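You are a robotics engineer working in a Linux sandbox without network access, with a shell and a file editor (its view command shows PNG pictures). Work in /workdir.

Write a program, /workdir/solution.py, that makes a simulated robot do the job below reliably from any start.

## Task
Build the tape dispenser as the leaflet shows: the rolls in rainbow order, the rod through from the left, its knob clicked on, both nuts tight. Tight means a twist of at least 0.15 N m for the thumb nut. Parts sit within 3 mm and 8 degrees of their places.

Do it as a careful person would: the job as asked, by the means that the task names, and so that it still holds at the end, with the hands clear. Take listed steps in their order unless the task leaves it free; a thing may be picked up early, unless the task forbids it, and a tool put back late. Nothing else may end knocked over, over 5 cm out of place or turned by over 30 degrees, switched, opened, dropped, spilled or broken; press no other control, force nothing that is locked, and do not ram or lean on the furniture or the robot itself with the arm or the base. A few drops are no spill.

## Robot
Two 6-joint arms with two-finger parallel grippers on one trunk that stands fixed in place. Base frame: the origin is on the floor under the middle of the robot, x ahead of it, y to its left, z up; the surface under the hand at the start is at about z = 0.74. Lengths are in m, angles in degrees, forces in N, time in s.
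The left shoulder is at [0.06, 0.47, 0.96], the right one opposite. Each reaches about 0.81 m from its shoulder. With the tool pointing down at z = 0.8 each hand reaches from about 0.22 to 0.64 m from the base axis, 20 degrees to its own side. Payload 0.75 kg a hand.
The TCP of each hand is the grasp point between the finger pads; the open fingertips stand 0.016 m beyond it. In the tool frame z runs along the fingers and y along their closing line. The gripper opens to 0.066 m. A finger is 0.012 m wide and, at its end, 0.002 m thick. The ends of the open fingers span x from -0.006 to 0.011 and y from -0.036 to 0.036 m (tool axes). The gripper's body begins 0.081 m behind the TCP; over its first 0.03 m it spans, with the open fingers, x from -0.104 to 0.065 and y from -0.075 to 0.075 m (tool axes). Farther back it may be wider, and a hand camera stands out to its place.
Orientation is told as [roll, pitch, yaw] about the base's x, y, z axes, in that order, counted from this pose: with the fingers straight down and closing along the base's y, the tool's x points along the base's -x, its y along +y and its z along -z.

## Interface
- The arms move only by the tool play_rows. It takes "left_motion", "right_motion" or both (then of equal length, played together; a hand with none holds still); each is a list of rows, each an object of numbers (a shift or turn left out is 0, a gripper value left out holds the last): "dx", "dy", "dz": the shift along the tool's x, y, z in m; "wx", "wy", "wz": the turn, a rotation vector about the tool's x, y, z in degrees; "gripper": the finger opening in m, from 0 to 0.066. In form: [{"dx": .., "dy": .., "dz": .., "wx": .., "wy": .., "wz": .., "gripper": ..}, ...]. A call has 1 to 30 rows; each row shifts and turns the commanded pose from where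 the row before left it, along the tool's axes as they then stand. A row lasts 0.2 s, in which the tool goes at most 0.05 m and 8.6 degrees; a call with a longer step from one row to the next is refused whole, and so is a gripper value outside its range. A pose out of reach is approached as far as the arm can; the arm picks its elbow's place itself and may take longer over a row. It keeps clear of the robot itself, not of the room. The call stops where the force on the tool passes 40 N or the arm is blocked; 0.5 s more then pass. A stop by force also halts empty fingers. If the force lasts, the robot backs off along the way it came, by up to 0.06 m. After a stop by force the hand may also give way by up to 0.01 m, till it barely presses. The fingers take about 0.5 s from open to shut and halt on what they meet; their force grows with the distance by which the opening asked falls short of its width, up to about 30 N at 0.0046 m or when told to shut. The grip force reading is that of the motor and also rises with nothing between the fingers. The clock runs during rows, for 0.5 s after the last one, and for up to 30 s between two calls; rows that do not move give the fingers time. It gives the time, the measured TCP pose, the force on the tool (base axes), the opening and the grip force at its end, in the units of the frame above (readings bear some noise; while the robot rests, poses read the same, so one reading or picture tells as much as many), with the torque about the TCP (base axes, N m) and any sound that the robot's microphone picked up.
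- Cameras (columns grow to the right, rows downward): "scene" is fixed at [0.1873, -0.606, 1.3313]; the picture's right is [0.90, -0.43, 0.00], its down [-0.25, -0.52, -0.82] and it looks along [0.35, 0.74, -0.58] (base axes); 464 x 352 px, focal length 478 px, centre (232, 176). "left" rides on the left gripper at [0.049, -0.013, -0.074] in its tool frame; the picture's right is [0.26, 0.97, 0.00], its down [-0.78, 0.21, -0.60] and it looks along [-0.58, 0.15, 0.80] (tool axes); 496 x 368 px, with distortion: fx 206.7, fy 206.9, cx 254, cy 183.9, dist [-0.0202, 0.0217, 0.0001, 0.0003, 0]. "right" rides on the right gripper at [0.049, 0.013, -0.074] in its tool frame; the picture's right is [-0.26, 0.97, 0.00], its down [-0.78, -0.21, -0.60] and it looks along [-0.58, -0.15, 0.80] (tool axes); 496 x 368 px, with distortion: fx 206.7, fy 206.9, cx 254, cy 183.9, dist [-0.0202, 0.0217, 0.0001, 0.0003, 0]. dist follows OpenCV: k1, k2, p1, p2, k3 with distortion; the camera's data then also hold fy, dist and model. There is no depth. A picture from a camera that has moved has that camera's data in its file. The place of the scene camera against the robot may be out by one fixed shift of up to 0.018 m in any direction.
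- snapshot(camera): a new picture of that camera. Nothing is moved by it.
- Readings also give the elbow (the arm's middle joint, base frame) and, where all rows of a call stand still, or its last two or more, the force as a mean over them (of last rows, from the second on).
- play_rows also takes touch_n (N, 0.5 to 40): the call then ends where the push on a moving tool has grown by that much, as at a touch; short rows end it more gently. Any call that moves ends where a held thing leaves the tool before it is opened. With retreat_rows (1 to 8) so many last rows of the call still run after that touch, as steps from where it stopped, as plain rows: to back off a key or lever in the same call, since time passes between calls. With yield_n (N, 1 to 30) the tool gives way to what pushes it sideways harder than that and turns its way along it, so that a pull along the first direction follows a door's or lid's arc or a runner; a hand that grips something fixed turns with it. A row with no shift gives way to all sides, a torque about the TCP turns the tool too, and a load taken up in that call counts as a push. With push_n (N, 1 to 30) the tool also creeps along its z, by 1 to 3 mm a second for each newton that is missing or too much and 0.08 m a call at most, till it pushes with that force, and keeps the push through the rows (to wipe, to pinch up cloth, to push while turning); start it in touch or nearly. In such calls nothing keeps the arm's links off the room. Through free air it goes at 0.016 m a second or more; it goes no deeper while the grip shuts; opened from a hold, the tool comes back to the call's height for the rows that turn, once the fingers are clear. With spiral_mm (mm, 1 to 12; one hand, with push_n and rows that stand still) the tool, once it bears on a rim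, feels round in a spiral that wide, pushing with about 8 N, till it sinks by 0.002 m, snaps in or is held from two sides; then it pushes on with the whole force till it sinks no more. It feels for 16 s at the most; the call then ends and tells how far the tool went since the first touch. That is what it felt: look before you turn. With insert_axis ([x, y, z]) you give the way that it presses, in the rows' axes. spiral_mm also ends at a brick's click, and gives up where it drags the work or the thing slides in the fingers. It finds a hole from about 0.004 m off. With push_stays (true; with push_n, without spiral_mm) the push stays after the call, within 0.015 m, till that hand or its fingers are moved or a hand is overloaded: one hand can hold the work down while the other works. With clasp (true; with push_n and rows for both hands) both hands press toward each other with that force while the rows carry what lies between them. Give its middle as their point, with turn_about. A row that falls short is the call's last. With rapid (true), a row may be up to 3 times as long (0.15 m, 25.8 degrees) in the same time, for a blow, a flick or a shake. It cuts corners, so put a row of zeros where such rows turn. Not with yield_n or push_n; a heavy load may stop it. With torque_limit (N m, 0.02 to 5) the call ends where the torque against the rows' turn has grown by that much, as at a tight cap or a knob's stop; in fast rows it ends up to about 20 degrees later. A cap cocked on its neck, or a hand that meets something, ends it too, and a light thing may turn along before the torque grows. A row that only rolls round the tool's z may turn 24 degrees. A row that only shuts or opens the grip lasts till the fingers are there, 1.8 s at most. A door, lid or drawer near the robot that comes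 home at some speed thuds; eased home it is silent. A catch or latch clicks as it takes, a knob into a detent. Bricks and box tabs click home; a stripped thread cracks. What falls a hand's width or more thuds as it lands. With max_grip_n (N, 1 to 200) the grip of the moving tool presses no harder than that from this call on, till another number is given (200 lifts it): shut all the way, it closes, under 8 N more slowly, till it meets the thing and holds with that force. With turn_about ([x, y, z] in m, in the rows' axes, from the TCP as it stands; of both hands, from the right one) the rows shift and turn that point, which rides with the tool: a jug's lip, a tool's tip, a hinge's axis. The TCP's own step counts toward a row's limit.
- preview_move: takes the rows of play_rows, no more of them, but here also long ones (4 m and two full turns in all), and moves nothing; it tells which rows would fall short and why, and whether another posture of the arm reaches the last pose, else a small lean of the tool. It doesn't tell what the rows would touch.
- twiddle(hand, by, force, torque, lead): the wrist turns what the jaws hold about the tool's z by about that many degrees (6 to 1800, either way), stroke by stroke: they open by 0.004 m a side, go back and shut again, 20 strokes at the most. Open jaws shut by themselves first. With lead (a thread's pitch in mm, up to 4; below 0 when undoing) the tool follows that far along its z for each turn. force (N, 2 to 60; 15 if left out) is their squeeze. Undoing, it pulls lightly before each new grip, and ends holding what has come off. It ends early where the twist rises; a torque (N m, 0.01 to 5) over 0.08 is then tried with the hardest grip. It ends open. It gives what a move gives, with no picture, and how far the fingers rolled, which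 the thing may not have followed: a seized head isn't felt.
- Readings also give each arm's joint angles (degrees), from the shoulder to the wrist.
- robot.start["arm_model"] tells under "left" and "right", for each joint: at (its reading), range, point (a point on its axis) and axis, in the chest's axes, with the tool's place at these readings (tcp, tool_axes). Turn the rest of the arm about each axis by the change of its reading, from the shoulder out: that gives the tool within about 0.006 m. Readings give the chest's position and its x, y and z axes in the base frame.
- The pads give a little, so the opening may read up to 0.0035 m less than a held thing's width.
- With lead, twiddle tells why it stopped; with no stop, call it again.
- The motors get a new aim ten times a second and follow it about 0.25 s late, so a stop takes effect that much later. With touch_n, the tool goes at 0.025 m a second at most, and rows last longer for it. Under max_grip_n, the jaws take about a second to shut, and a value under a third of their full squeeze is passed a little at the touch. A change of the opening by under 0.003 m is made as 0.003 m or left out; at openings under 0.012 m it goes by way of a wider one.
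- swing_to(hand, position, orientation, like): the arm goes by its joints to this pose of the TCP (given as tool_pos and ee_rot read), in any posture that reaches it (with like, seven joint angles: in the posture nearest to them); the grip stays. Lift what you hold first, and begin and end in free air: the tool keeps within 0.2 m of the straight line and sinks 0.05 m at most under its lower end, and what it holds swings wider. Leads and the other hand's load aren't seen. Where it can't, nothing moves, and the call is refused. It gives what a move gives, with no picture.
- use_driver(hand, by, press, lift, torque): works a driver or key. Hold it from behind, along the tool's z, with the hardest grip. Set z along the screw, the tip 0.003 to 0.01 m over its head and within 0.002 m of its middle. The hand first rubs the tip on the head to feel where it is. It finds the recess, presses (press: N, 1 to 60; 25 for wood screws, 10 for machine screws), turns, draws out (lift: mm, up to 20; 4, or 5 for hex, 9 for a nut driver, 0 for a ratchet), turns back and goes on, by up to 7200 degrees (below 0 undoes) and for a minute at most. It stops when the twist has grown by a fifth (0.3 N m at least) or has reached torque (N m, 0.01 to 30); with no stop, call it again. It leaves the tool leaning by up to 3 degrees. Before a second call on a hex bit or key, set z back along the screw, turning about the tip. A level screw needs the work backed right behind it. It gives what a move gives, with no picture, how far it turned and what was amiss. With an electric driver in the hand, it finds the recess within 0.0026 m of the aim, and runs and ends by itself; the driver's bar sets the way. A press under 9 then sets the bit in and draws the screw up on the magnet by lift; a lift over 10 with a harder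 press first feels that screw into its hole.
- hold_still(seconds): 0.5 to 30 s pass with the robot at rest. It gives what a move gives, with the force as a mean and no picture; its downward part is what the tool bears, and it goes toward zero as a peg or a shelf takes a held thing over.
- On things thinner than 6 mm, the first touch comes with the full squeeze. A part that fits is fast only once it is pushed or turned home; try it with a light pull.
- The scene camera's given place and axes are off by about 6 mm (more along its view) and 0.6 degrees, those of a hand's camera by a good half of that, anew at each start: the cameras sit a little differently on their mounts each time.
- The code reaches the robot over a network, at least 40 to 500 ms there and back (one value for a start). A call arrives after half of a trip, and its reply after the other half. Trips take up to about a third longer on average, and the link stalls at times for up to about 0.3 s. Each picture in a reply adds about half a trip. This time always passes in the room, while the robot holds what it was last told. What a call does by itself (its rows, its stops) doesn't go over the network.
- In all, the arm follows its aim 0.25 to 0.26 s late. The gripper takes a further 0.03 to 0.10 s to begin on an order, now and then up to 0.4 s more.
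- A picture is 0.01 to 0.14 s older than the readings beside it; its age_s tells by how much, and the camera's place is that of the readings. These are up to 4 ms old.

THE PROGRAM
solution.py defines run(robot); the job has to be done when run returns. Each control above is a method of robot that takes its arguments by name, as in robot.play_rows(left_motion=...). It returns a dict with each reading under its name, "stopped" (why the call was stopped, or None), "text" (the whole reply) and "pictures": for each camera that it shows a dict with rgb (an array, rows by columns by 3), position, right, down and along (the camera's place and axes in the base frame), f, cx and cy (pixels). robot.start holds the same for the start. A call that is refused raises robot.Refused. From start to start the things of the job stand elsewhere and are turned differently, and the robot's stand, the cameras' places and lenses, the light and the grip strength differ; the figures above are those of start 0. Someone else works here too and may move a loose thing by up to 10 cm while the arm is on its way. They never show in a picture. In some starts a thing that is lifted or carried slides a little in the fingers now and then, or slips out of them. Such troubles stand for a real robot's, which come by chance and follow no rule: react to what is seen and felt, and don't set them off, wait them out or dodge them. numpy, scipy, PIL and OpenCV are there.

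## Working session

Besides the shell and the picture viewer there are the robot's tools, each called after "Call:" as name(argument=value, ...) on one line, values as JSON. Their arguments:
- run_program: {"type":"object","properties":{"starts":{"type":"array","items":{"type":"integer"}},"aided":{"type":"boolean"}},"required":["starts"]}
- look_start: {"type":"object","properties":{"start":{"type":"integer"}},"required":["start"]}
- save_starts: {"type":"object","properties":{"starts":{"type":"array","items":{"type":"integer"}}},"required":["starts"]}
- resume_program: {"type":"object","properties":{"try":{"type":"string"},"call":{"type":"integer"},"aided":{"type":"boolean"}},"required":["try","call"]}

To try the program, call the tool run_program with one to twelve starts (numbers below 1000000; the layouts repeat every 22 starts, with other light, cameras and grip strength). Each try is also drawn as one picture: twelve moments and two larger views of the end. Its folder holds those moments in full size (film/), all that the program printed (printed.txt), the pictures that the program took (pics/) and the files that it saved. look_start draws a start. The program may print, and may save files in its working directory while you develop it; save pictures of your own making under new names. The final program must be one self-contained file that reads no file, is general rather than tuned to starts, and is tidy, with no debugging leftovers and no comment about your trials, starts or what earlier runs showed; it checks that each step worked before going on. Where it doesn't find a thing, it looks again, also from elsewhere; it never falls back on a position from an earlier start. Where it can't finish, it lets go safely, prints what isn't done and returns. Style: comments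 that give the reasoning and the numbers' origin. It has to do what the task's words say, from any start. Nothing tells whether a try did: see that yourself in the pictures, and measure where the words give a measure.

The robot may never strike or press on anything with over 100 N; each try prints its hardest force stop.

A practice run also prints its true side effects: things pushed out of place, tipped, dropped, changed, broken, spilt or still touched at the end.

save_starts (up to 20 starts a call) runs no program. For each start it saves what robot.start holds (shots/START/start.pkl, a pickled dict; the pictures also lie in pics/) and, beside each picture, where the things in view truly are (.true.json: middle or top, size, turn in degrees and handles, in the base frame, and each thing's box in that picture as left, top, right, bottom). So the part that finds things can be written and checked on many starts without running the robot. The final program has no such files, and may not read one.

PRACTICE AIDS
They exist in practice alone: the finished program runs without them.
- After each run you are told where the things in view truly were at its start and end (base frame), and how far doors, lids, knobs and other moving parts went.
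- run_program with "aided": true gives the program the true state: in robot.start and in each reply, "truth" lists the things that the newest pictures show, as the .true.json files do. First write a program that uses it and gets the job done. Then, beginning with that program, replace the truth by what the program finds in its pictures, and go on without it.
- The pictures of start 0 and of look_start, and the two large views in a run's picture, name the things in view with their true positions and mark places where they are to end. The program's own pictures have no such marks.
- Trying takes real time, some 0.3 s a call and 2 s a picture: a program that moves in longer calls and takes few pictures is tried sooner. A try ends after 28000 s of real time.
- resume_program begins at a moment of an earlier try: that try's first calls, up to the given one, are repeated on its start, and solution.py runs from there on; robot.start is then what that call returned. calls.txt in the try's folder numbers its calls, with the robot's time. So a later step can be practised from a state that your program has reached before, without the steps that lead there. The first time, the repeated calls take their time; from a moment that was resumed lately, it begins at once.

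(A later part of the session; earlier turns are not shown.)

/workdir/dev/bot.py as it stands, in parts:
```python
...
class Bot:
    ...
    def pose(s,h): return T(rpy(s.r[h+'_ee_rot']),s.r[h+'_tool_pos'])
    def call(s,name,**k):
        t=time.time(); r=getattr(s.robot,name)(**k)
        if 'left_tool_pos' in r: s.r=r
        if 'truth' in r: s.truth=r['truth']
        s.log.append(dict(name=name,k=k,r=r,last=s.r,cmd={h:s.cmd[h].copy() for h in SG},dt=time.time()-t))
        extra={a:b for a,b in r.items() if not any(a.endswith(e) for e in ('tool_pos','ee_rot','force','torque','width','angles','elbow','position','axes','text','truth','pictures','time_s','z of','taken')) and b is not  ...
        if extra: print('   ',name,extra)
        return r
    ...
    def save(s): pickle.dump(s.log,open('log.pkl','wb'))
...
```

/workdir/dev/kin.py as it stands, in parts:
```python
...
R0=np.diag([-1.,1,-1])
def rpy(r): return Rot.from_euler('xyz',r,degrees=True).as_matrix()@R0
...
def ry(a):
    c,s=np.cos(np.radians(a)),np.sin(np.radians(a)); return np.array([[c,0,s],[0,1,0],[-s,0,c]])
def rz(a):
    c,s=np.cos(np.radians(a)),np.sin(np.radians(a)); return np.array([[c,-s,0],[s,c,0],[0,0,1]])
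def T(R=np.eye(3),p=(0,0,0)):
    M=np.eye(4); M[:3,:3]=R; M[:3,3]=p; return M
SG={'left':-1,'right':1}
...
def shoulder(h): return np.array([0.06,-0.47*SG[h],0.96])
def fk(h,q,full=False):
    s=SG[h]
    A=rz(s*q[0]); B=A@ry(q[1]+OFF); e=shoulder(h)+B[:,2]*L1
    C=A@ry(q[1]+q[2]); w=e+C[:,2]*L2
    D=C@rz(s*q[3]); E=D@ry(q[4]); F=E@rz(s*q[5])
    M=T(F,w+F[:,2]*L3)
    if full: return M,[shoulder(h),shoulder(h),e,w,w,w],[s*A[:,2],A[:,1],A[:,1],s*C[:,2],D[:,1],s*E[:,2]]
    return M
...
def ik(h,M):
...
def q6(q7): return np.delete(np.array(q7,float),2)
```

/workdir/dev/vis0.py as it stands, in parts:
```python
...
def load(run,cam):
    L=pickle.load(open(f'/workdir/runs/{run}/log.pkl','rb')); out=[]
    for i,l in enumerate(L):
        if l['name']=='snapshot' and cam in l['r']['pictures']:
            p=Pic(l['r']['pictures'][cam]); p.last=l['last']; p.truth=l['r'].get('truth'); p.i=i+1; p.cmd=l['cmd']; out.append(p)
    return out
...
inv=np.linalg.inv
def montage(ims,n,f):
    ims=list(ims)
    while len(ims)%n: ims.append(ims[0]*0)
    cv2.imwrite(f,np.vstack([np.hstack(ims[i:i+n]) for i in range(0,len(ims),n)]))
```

View /workdir/tmp/b.png

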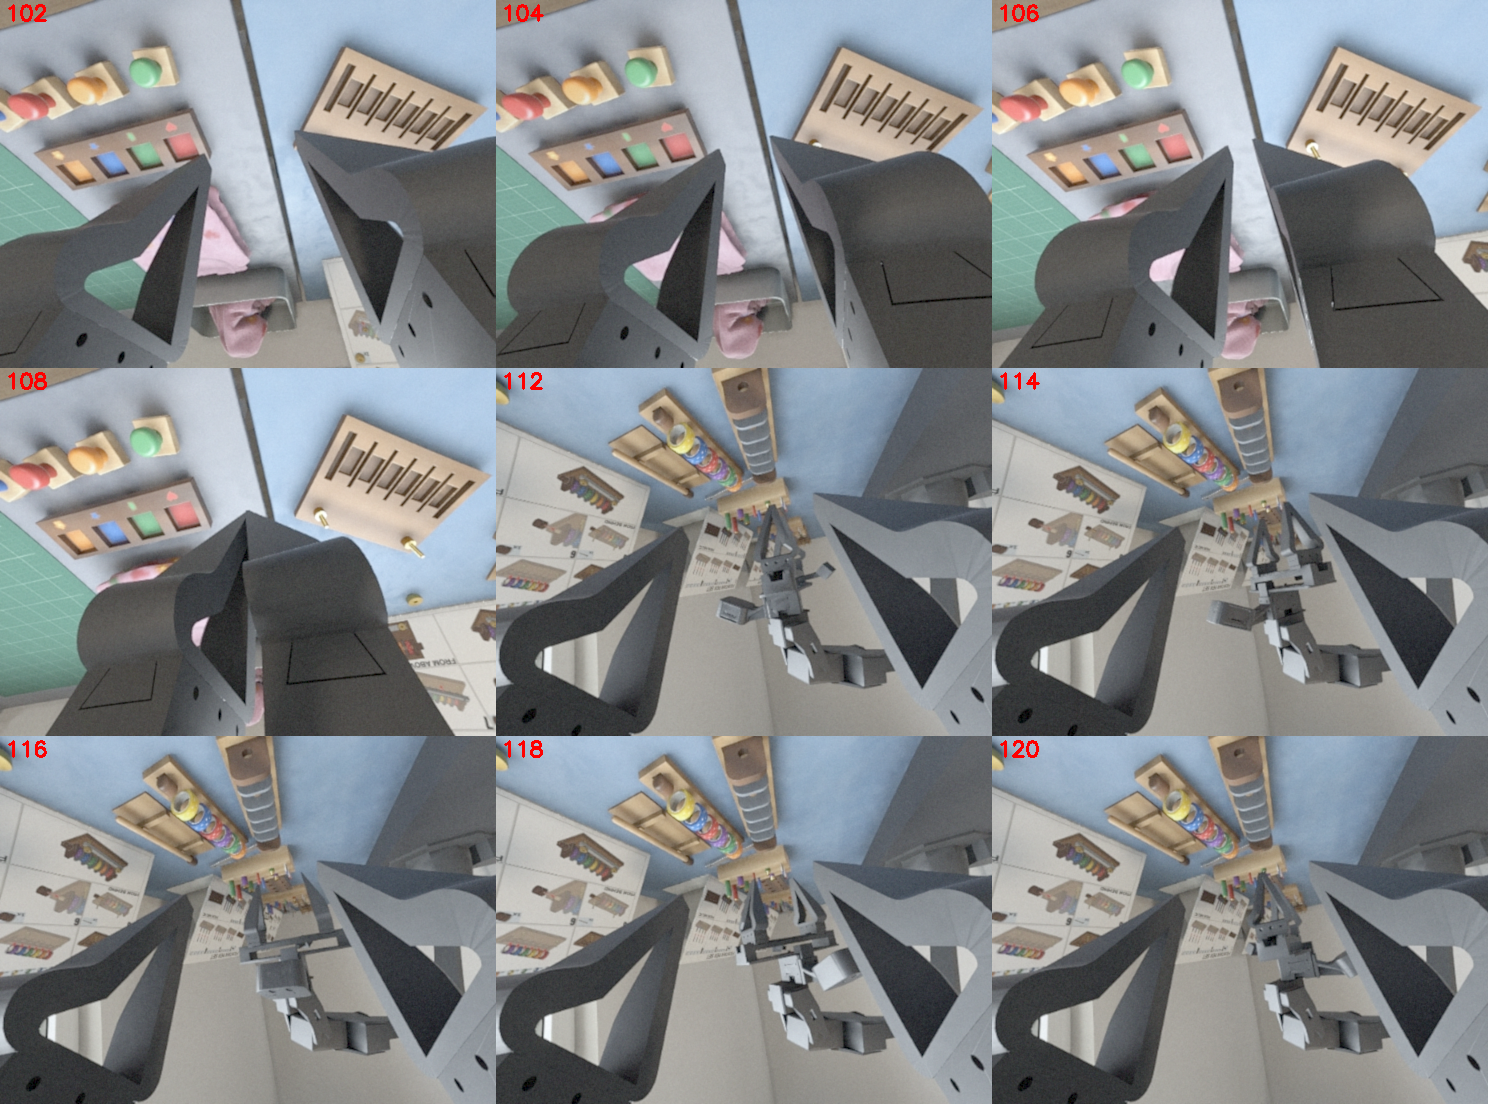

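View /workdir/tmp/a.png

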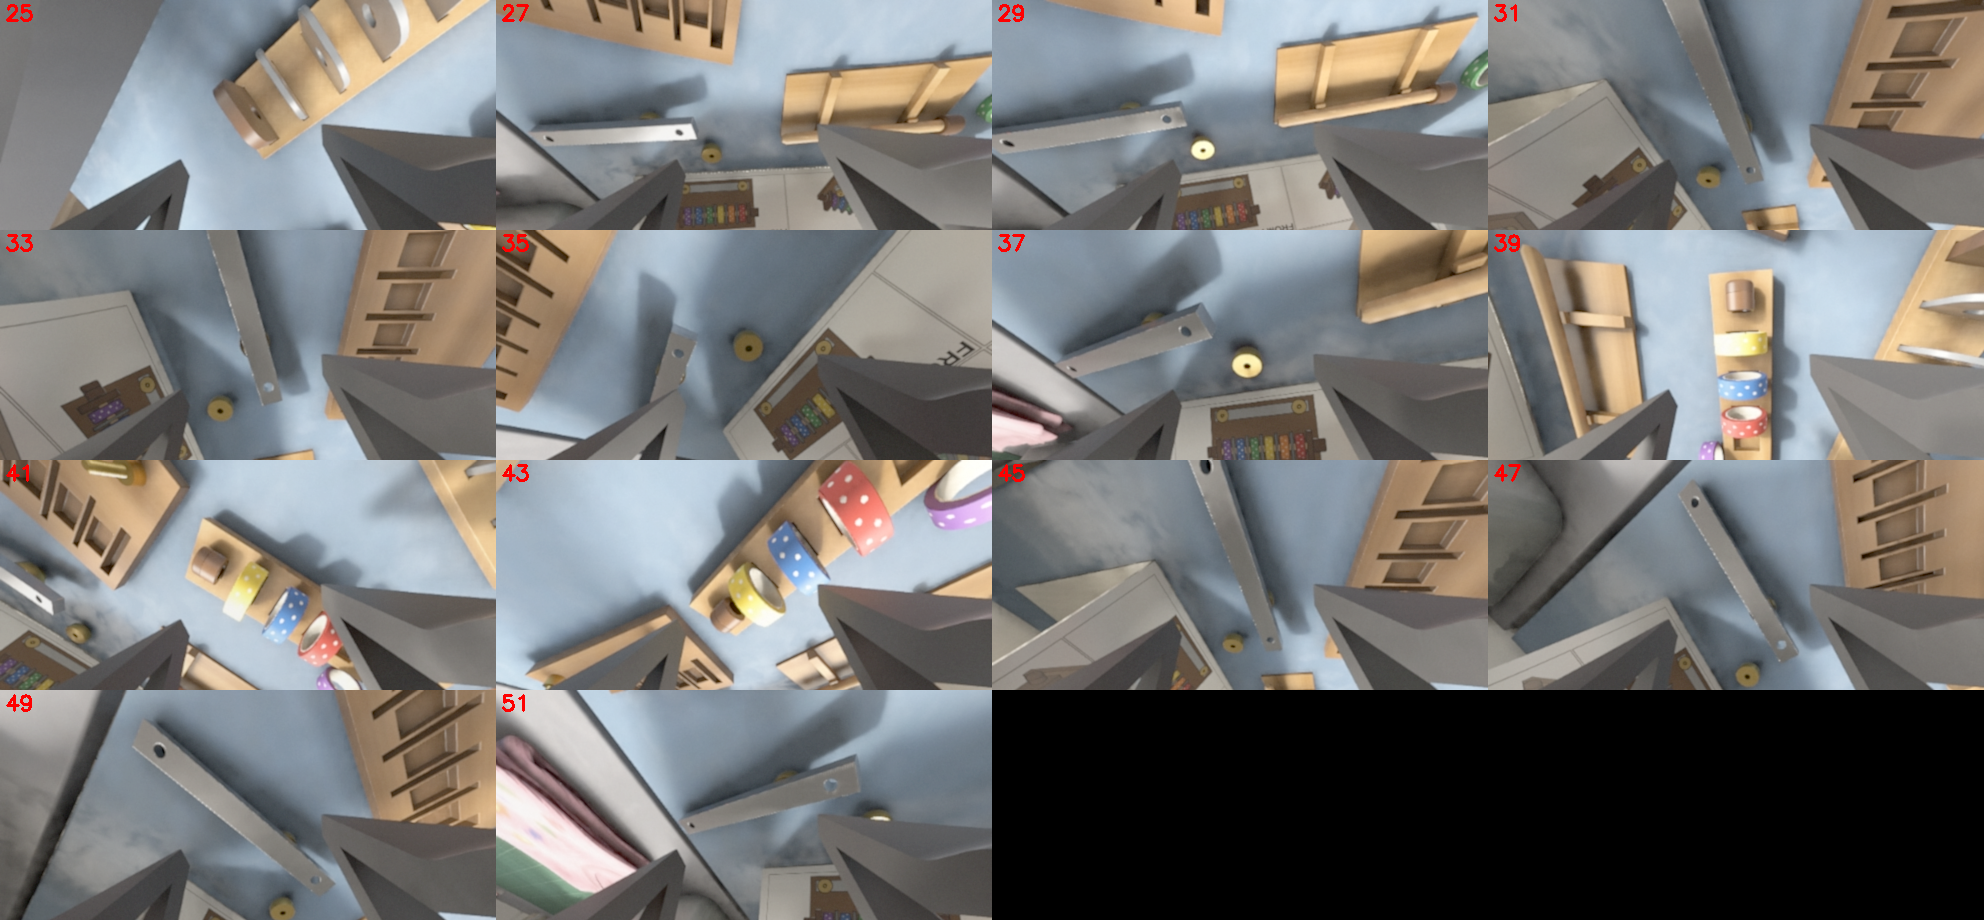

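```bash
cd /workdir
cat > solution.py <<'E'
import sys; sys.path.insert(0,'/workdir/dev')
from bot import *
def run(robot):
    b=Bot(robot); sys.stdout=open('out.txt','w')
    try: main(b)
    finally: b.save(); sys.stdout.flush()
def jrows(b,h,Q):
    out=[]
    for q in Q:
        M=fk(h,q); D=np.linalg.inv(b.cmd[h])@M; w=Rot.from_matrix(D[:3,:3]).as_rotvec(degrees=True)
        out.append(dict(dx=D[0,3],dy=D[1,3],dz=D[2,3],wx=w[0],wy=w[1],wz=w[2])); b.cmd[h]=M
    return out
def main(b):
    rng=np.random.default_rng(1)
    q={h:ik(h,b.cmd[h]) for h in SG}
    def go(Q,n,hold=0):
        k={h+'_motion':jrows(b,h,[q[h]+(Q[h]-q[h])*min(1,(i+1)/n) for i in range(n+hold)]) for h in SG}
        r=b.call('play_rows',**k); q.update(Q)
        if r['stopped']:
            for h in SG:
                if h in r['stopped']: b.cmd[h]=b.pose(h); q[h]=ik(h,b.cmd[h])
    d=np.array([.2,1,.6,.2,.25,.2])
    for rad,tilt,z in ((0.42,0,0.9),(0.55,0,0.9),(0.66,35,0.88),(0.69,35,0.88)):
        Q={}
        for h in SG:
            az=SG[h]*35; p=shoulder(h)+rz(az)@[rad,0,0]; p[2]=z
            Q[h]=ik(h,T(rz(az)@ry(-tilt)@R0,p))
        go(Q,12,1)
        for i in range(22):
            go({h:Q[h]+d*rng.uniform(-2.2,2.2,6) for h in SG},(1,3)[i%2],(1,1,0,0)[i%4])
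E
cat > tmp/a.py <<'E'
import sys; sys.path.insert(0,'/workdir/dev')
from vis0 import *
import glob
D=[]
for f in glob.glob('runs/00[45]*/log.pkl'):
    for l in pickle.load(open(f,'rb')):
        if l['name']=='play_rows':
            h=list(l['k'])[0].split('_')[0]; D.append((l['r'][h+'_joint angles'][3],np.linalg.norm(l['r'][h+'_force'])))
D=np.array(D)
for a in range(15,110,8):
    m=(D[:,0]>=a)&(D[:,0]<a+8); print(a,m.sum(),np.round(np.percentile(D[m,1],[50,90,100])))
E
python3 tmp/a.py
```

```text
15 3 [19. 26. 27.]
23 13 [30. 34. 36.]
31 24 [33. 36. 40.]
39 12 [31. 35. 35.]
47 23 [29. 32. 34.]
55 29 [25. 27. 30.]
63 23 [24. 28. 29.]
71 37 [20. 24. 26.]
79 53 [ 7. 19. 23.]
87 21 [14. 21. 21.]
95 17 [18. 19. 20.]
103 27 [15. 18. 19.]
```

Call:
run_program(starts=[0,7,10], aided=true)

```text
start 0: the program crashed; ended at 77 s after 56 calls; force stops 0; side effects: none; picture: runs/006_start0/film.png
truly, at the start (base frame, m): dispenser base middle [0.424, -0.151, 0.767], turned 57.0 degrees; end plate middle [0.423, 0.222, 0.776], turned -99.0 degrees; end plate middle [0.394, 0.038, 0.776], turned -99.0 degrees; divider middle [0.418, 0.191, 0.772], turned -99.0 degrees; divider middle [0.413, 0.16, 0.772], turned -99.0 degrees; divider middle [0.408, 0.13, 0.772], turned -99.0 degrees; divider middle [0.403, 0.099, 0.772], turned -99.0 degrees; divider middle [0.398, 0.068, 0.772], turned -99.0 degrees; spotted tape roll middle [0.507, 0.134, 0.769], turned -86.0 degrees; spotted tape roll middle [0.5, 0.236, 0.769], turned -86.0 degrees; spotted tape roll middle [0.511, 0.066, 0.769], turned -86.0 degrees; spotted tape roll middle [0.502, 0.202, 0.769], turned -86.0 degrees; spotted tape roll middle [0.509, 0.1, 0.769], turned -86.0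 degrees; spotted tape roll middle [0.504, 0.168, 0.769], turned -86.0 degrees; dispenser rod middle [0.62, 0.141, 0.762], turned -179.0 degrees; tear bar middle [0.532, 0.299, 0.746], turned -169.0 degrees
truly, at the end (base frame, m): dispenser base middle [0.424, -0.151, 0.767], turned 57.0 degrees; end plate middle [0.423, 0.222, 0.776], turned -99.0 degrees; end plate middle [0.394, 0.038, 0.776], turned -99.0 degrees; divider middle [0.418, 0.191, 0.772], turned -99.0 degrees; divider middle [0.413, 0.16, 0.772], turned -99.0 degrees; divider middle [0.408, 0.13, 0.772], turned -99.0 degrees; divider middle [0.403, 0.099, 0.772], turned -99.0 degrees; divider middle [0.398, 0.068, 0.772], turned -99.0 degrees; spotted tape roll middle [0.507, 0.134, 0.769], turned -86.0 degrees; spotted tape roll middle [0.5, 0.236, 0.769], turned -86.0 degrees; spotted tape roll middle [0.511, 0.066, 0.769], turned -86.0 degrees; spotted tape roll middle [0.502, 0.202, 0.769], turned -86.0 degrees; spotted tape roll middle [0.509, 0.1, 0.769], turned -86.0 degrees; spotted tape roll middle [0.504, 0.168, 0.769], turned -86.0 degrees; dispenser rod middle [0.62, 0.141, 0.762], turned -179.0 degrees; tear bar middle [0.532, 0.299, 0.746], turned -169.0 degrees
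Traceback (most recent call last):
  File "solution.py", line 5, in run
    try: main(b)
         ~~~~^^^
  File "solution.py", line 30, in main
    go({h:Q[h]+d*rng.uniform(-2.2,2.2,6) for h in SG},(1,3)[i%2],(1,1,0,0)[i%4])
    ~~^^^^^^^^^^^^^^^^^^^^^^^^^^^^^^^^^^^^^^^^^^^^^^^^^^^^^^^^^^^^^^^^^^^^^^^^^^
  File "solution.py", line 18, in go
    r=b.call('play_rows',**k); q.update(Q)
  File "/workdir/dev/bot.py", line 8, in call
    t=time.time(); r=getattr(s.robot,name)(**k)
                     ~~~~~~~~~~~~~~~~~~~~~^^^^^
Refused: row 1 steps farther than a row can; nothing moved

start 7: the program crashed; ended at 72 s after 56 calls; force stops 0; side effects: none; picture: runs/006_start7/film.png
truly, at the start (base frame, m): dispenser base middle [0.394, -0.132, 0.767], turned 130.0 degrees; end plate middle [0.298, 0.243, 0.776], turned -71.0 degrees; end plate middle [0.358, 0.067, 0.776], turned -71.0 degrees; divider middle [0.308, 0.214, 0.772], turned -71.0 degrees; divider middle [0.318, 0.185, 0.772], turned -71.0 degrees; divider middle [0.328, 0.155, 0.772], turned -71.0 degrees; divider middle [0.338, 0.126, 0.772], turned -71.0 degrees; divider middle [0.348, 0.097, 0.772], turned -71.0 degrees; spotted tape roll middle [0.485, 0.131, 0.769], turned -81.0 degrees; spotted tape roll middle [0.463, 0.292, 0.747], turned -63.0 degrees; spotted tape roll middle [0.496, 0.064, 0.769], turned -81.0 degrees; spotted tape roll middle [0.559, 0.302, 0.747], turned 0.0 degrees; spotted tape roll middle [0.491, 0.097, 0.769], turned -81.0 degrees; spotted tape roll middle [0.48, 0.164, 0.769], turned -81.0 degrees; dispenser rod middle [0.64, 0.115, 0.762], turned 177.0 degrees; tear bar middle [0.589, 0.149, 0.762], turned -83.0 degrees
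truly, at the end (base frame, m): dispenser base middle [0.394, -0.132, 0.767], turned 130.0 degrees; end plate middle [0.298, 0.243, 0.776], turned -71.0 degrees; end plate middle [0.358, 0.067, 0.776], turned -71.0 degrees; divider middle [0.308, 0.214, 0.772], turned -71.0 degrees; divider middle [0.318, 0.185, 0.772], turned -71.0 degrees; divider middle [0.328, 0.155, 0.772], turned -71.0 degrees; divider middle [0.338, 0.126, 0.772], turned -71.0 degrees; divider middle [0.348, 0.097, 0.772], turned -71.0 degrees; spotted tape roll middle [0.485, 0.131, 0.769], turned -81.0 degrees; spotted tape roll middle [0.463, 0.292, 0.747], turned -63.0 degrees; spotted tape roll middle [0.496, 0.064, 0.769], turned -81.0 degrees; spotted tape roll middle [0.559, 0.302, 0.747], turned 0.0 degrees; spotted tape roll middle [0.491, 0.097, 0.769], turned -81.0 degrees; spotted tape roll middle [0.48, 0.164, 0.769], turned -81.0 degrees; dispenser rod middle [0.64, 0.115, 0.762], turned 177.0 degrees; tear bar middle [0.589, 0.149, 0.762], turned -83.0 degrees
Traceback (most recent call last):
  File "solution.py", line 5, in run
    try: main(b)
         ~~~~^^^
  File "solution.py", line 30, in main
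    go({h:Q[h]+d*rng.uniform(-2.2,2.2,6) for h in SG},(1,3)[i%2],(1,1,0,0)[i%4])
    ~~^^^^^^^^^^^^^^^^^^^^^^^^^^^^^^^^^^^^^^^^^^^^^^^^^^^^^^^^^^^^^^^^^^^^^^^^^^
  File "solution.py", line 18, in go
    r=b.call('play_rows',**k); q.update(Q)
  File "/workdir/dev/bot.py", line 8, in call
    t=time.time(); r=getattr(s.robot,name)(**k)
                     ~~~~~~~~~~~~~~~~~~~~~^^^^^
Refused: row 1 steps farther than a row can; nothing moved

start 10: the program crashed; ended at 77 s after 56 calls; force stops 0; side effects: none; picture: runs/006_start10/film.png
truly, at the start (base frame, m): dispenser base middle [0.492, -0.085, 0.767], turned 2.0 degrees; end plate middle [0.322, 0.209, 0.776], turned -55.0 degrees; end plate middle [0.428, 0.056, 0.776], turned -55.0 degrees; divider middle [0.339, 0.183, 0.772], turned -55.0 degrees; divider middle [0.357, 0.158, 0.772], turned -55.0 degrees; divider middle [0.375, 0.133, 0.772], turned -55.0 degrees; divider middle [0.393, 0.107, 0.772], turned -55.0 degrees; divider middle [0.411, 0.082, 0.772], turned -55.0 degrees; spotted tape roll middle [0.533, 0.158, 0.769], turned -87.0 degrees; spotted tape roll middle [0.427, 0.298, 0.747], turned -126.0 degrees; spotted tape roll middle [0.537, 0.09, 0.769], turned -87.0 degrees; spotted tape roll middle [0.551, 0.328, 0.761], turned -100.0 degrees; spotted tape roll middle [0.535, 0.124, 0.769], turned -87.0 degrees; spotted tape roll middle [0.531, 0.192, 0.769], turned -87.0 degrees; dispenser rod middle [0.698, 0.21, 0.762], turned 170.0 degrees; tear bar middle [0.652, 0.219, 0.762], turned -100.0 degrees
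truly, at the end (base frame, m): dispenser base middle [0.492, -0.085, 0.767], turned 2.0 degrees; end plate middle [0.322, 0.209, 0.776], turned -55.0 degrees; end plate middle [0.428, 0.056, 0.776], turned -55.0 degrees; divider middle [0.339, 0.183, 0.772], turned -55.0 degrees; divider middle [0.357, 0.158, 0.772], turned -55.0 degrees; divider middle [0.375, 0.133, 0.772], turned -55.0 degrees; divider middle [0.393, 0.107, 0.772], turned -55.0 degrees; divider middle [0.411, 0.082, 0.772], turned -55.0 degrees; spotted tape roll middle [0.533, 0.158, 0.769], turned -87.0 degrees; spotted tape roll middle [0.427, 0.298, 0.747], turned -126.0 degrees; spotted tape roll middle [0.537, 0.09, 0.769], turned -87.0 degrees; spotted tape roll middle [0.551, 0.328, 0.761], turned -100.0 degrees; spotted tape roll middle [0.535, 0.124, 0.769], turned -87.0 degrees; spotted tape roll middle [0.531, 0.192, 0.769], turned -87.0 degrees; dispenser rod middle [0.698, 0.21, 0.762], turned 170.0 degrees; tear bar middle [0.652, 0.219, 0.762], turned -100.0 degrees
Traceback (most recent call last):
  File "solution.py", line 5, in run
    try: main(b)
         ~~~~^^^
  File "solution.py", line 30, in main
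    go({h:Q[h]+d*rng.uniform(-2.2,2.2,6) for h in SG},(1,3)[i%2],(1,1,0,0)[i%4])
    ~~^^^^^^^^^^^^^^^^^^^^^^^^^^^^^^^^^^^^^^^^^^^^^^^^^^^^^^^^^^^^^^^^^^^^^^^^^^
  File "solution.py", line 18, in go
    r=b.call('play_rows',**k); q.update(Q)
  File "/workdir/dev/bot.py", line 8, in call
    t=time.time(); r=getattr(s.robot,name)(**k)
                     ~~~~~~~~~~~~~~~~~~~~~^^^^^
Refused: row 1 steps farther than a row can; nothing moved
```

```bash
cd /workdir && cat > tmp/a.py <<'E'
import sys; sys.path.insert(0,'/workdir/dev')
from vis0 import *
np.set_printoptions(suppress=True,linewidth=200,precision=2,floatmode='fixed',sign=' ')
d=np.array([.2,1,.6,.2,.25,.2])
im=np.full((6*200,6*260,3),255,'u1')
for a,(s,h) in enumerate([(s,h) for s in (0,7,10) for h in SG]):
    L=pickle.load(open(f'runs/006_start{s}/log.pkl','rb'))
    qm=np.array([q6(l['r'][h+'_joint angles']) for l in L]); qc=np.array([ik(h,l['cmd'][h]) for l in L])
    qm=np.array([ik(h,T(rpy(l['r'][h+'_ee_rot']),l['r'][h+'_tool_pos'])) for l in L])
    for j in range(6):
        cx,cy=130+260*j,100+200*a
        cv2.line(im,(cx-120,cy),(cx+120,cy),(200,200,200)); cv2.line(im,(cx,cy-90),(cx,cy+90),(200,200,200))
        for k in(-1,1): cv2.line(im,(cx-120,cy+k*40),(cx+120,cy+k*40),(230,230,230))
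        for i in range(1,len(L)):
            if i%23==0: continue
            x=(qc[i,j]-qm[i-1,j])/d[j]; y=(qc[i,j]-qm[i,j])/d[j]
            cv2.circle(im,(int(cx+30*x),int(cy-40*y)),2,[(0,0,255),(0,150,0),(255,0,0)][i//23],-1)
cv2.imwrite('tmp/a.png',im)
E
python3 tmp/a.py
```

```text
(no output)
```

View /workdir/tmp/a.png

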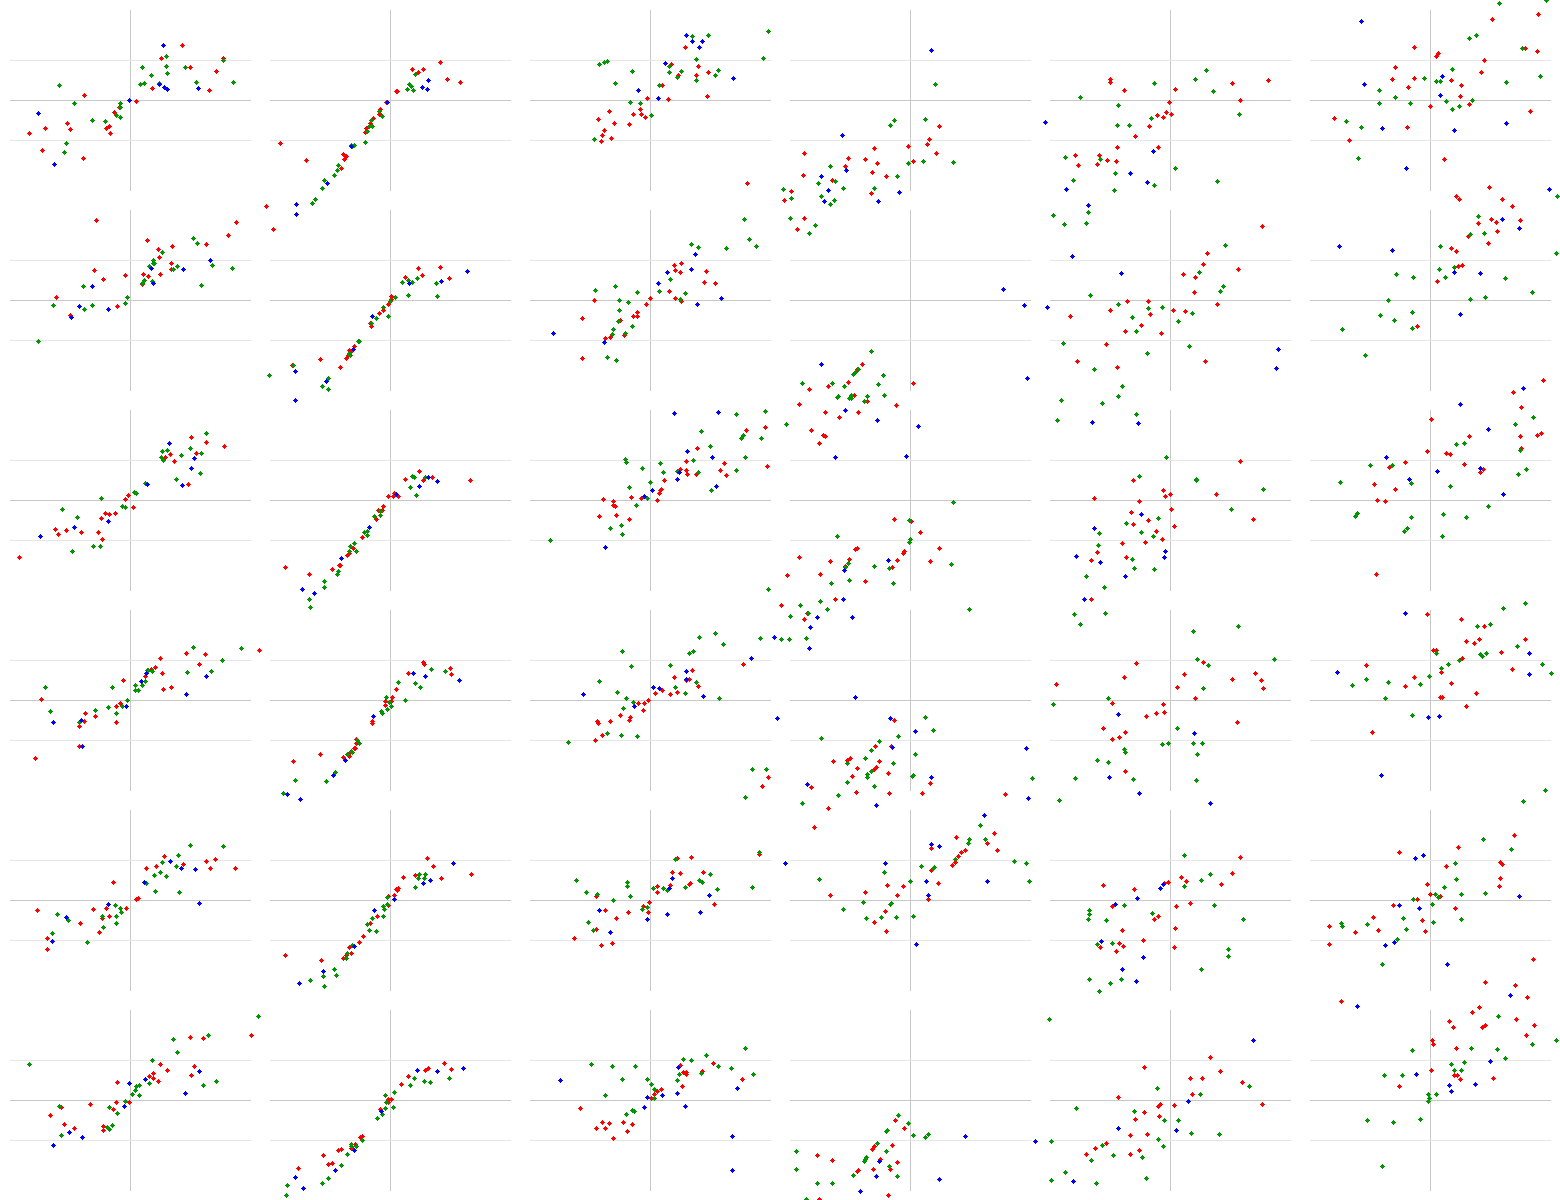

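```bash
cd /workdir && cat > tmp/a.py <<'E'
import sys; sys.path.insert(0,'/workdir/dev')
from vis0 import *
np.set_printoptions(suppress=True,linewidth=200,precision=1,floatmode='fixed',sign=' ')
X=np.eye(4); X[:3]=np.array([-256.57,-775.80,-576.46,48.49,966.53,-205.90,-153.08,12.86,0.07,-596.44,802.66,-74.36]).reshape(3,4)/1e3
X=T(Rot.from_rotvec([-.17,.02,.01],degrees=True).as_matrix(),np.array([1.2,1.2,-2.25])/1e3)@X
P=load('005_start0','right')[-10:]; p=P[0]
def ray(u): 
    x=cv2.undistortPoints(np.array([[u]],float),p.K,p.d)[0,0]; return X[:3,:3]@np.r_[x,1]
def hit(u,y): r=ray(u); return (X[:3,3]+r*(y-X[1,3])/r[1])*1e3
z3=lambda u:(np.array(u)+.5)/3-.5
print('neg'); 
for u in [(557,477),(580,520),(572,570),(487,1030),(440,1095),(290,688),(150,702),(10,860),(60,950)]: print(u,hit(z3(u),-.033))
print('pos')
for u in [(953,378),(957,430),(1230,945),(1300,1025),(1205,492),(1350,462)]: print(u,hit(z3(u),.033))
def tri(obs):
    A=0;b=0
    for u,s,w in obs:
        r=ray(u); r=r/np.linalg.norm(r)*[1,s,1]; o=X[:3,3]*[1,s,1]-[0,w/2,0]; Q=np.eye(3)-np.outer(r,r); A=A+Q; b=b+Q@o
    return np.linalg.solve(A,b)*1e3
for a,b in [((557,477),(953,378)),((580,520),(957,430)),((290,688),(1205,492)),((531,573),(1001,465)),((418,1047),(1281,965))]: print('tri',tri([(z3(a),-1,.066),(z3(b),1,.066)]))
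ims=[]
for q in (P[1],P[3]):
    im=((q.rgb[:,:,::-1]/255)**0.55*255).astype('u1'); ims.append(cv2.resize(im[120:290],None,fx=3,fy=3,interpolation=cv2.INTER_CUBIC))
montage(ims,1,'tmp/a.png')
E
python3 tmp/a.py
```

```text
neg
(557, 477) [  7.8 -33.0  15.4]
(580, 520) [ -1.4 -33.0  15.5]
(572, 570) [ -4.2 -33.0   4.6]
(487, 1030) [-17.5 -33.0 -54.9]
(440, 1095) [-13.4 -33.0 -60.7]
(290, 688) [ 22.0 -33.0 -42.9]
(150, 702) [ 28.9 -33.0 -49.8]
(10, 860) [ 27.9 -33.0 -59.3]
(60, 950) [ 22.6 -33.0 -61.7]
pos
(953, 378) [  9.0  33.0  13.2]
(957, 430) [  0.1  33.0  13.5]
(1230, 945) [ -4.4  33.0 -58.5]
(1300, 1025) [ -1.1  33.0 -63.8]
(1205, 492) [ 26.3  33.0 -47.5]
(1350, 462) [ 32.6  33.0 -55.3]
tri [  7.1   0.9  17.1]
tri [-2.1  0.8 17.2]
tri [ 18.7   6.1 -38.4]
tri [ 2.1  1.9 -2.9]
tri [-17.4   7.4 -55.7]
```

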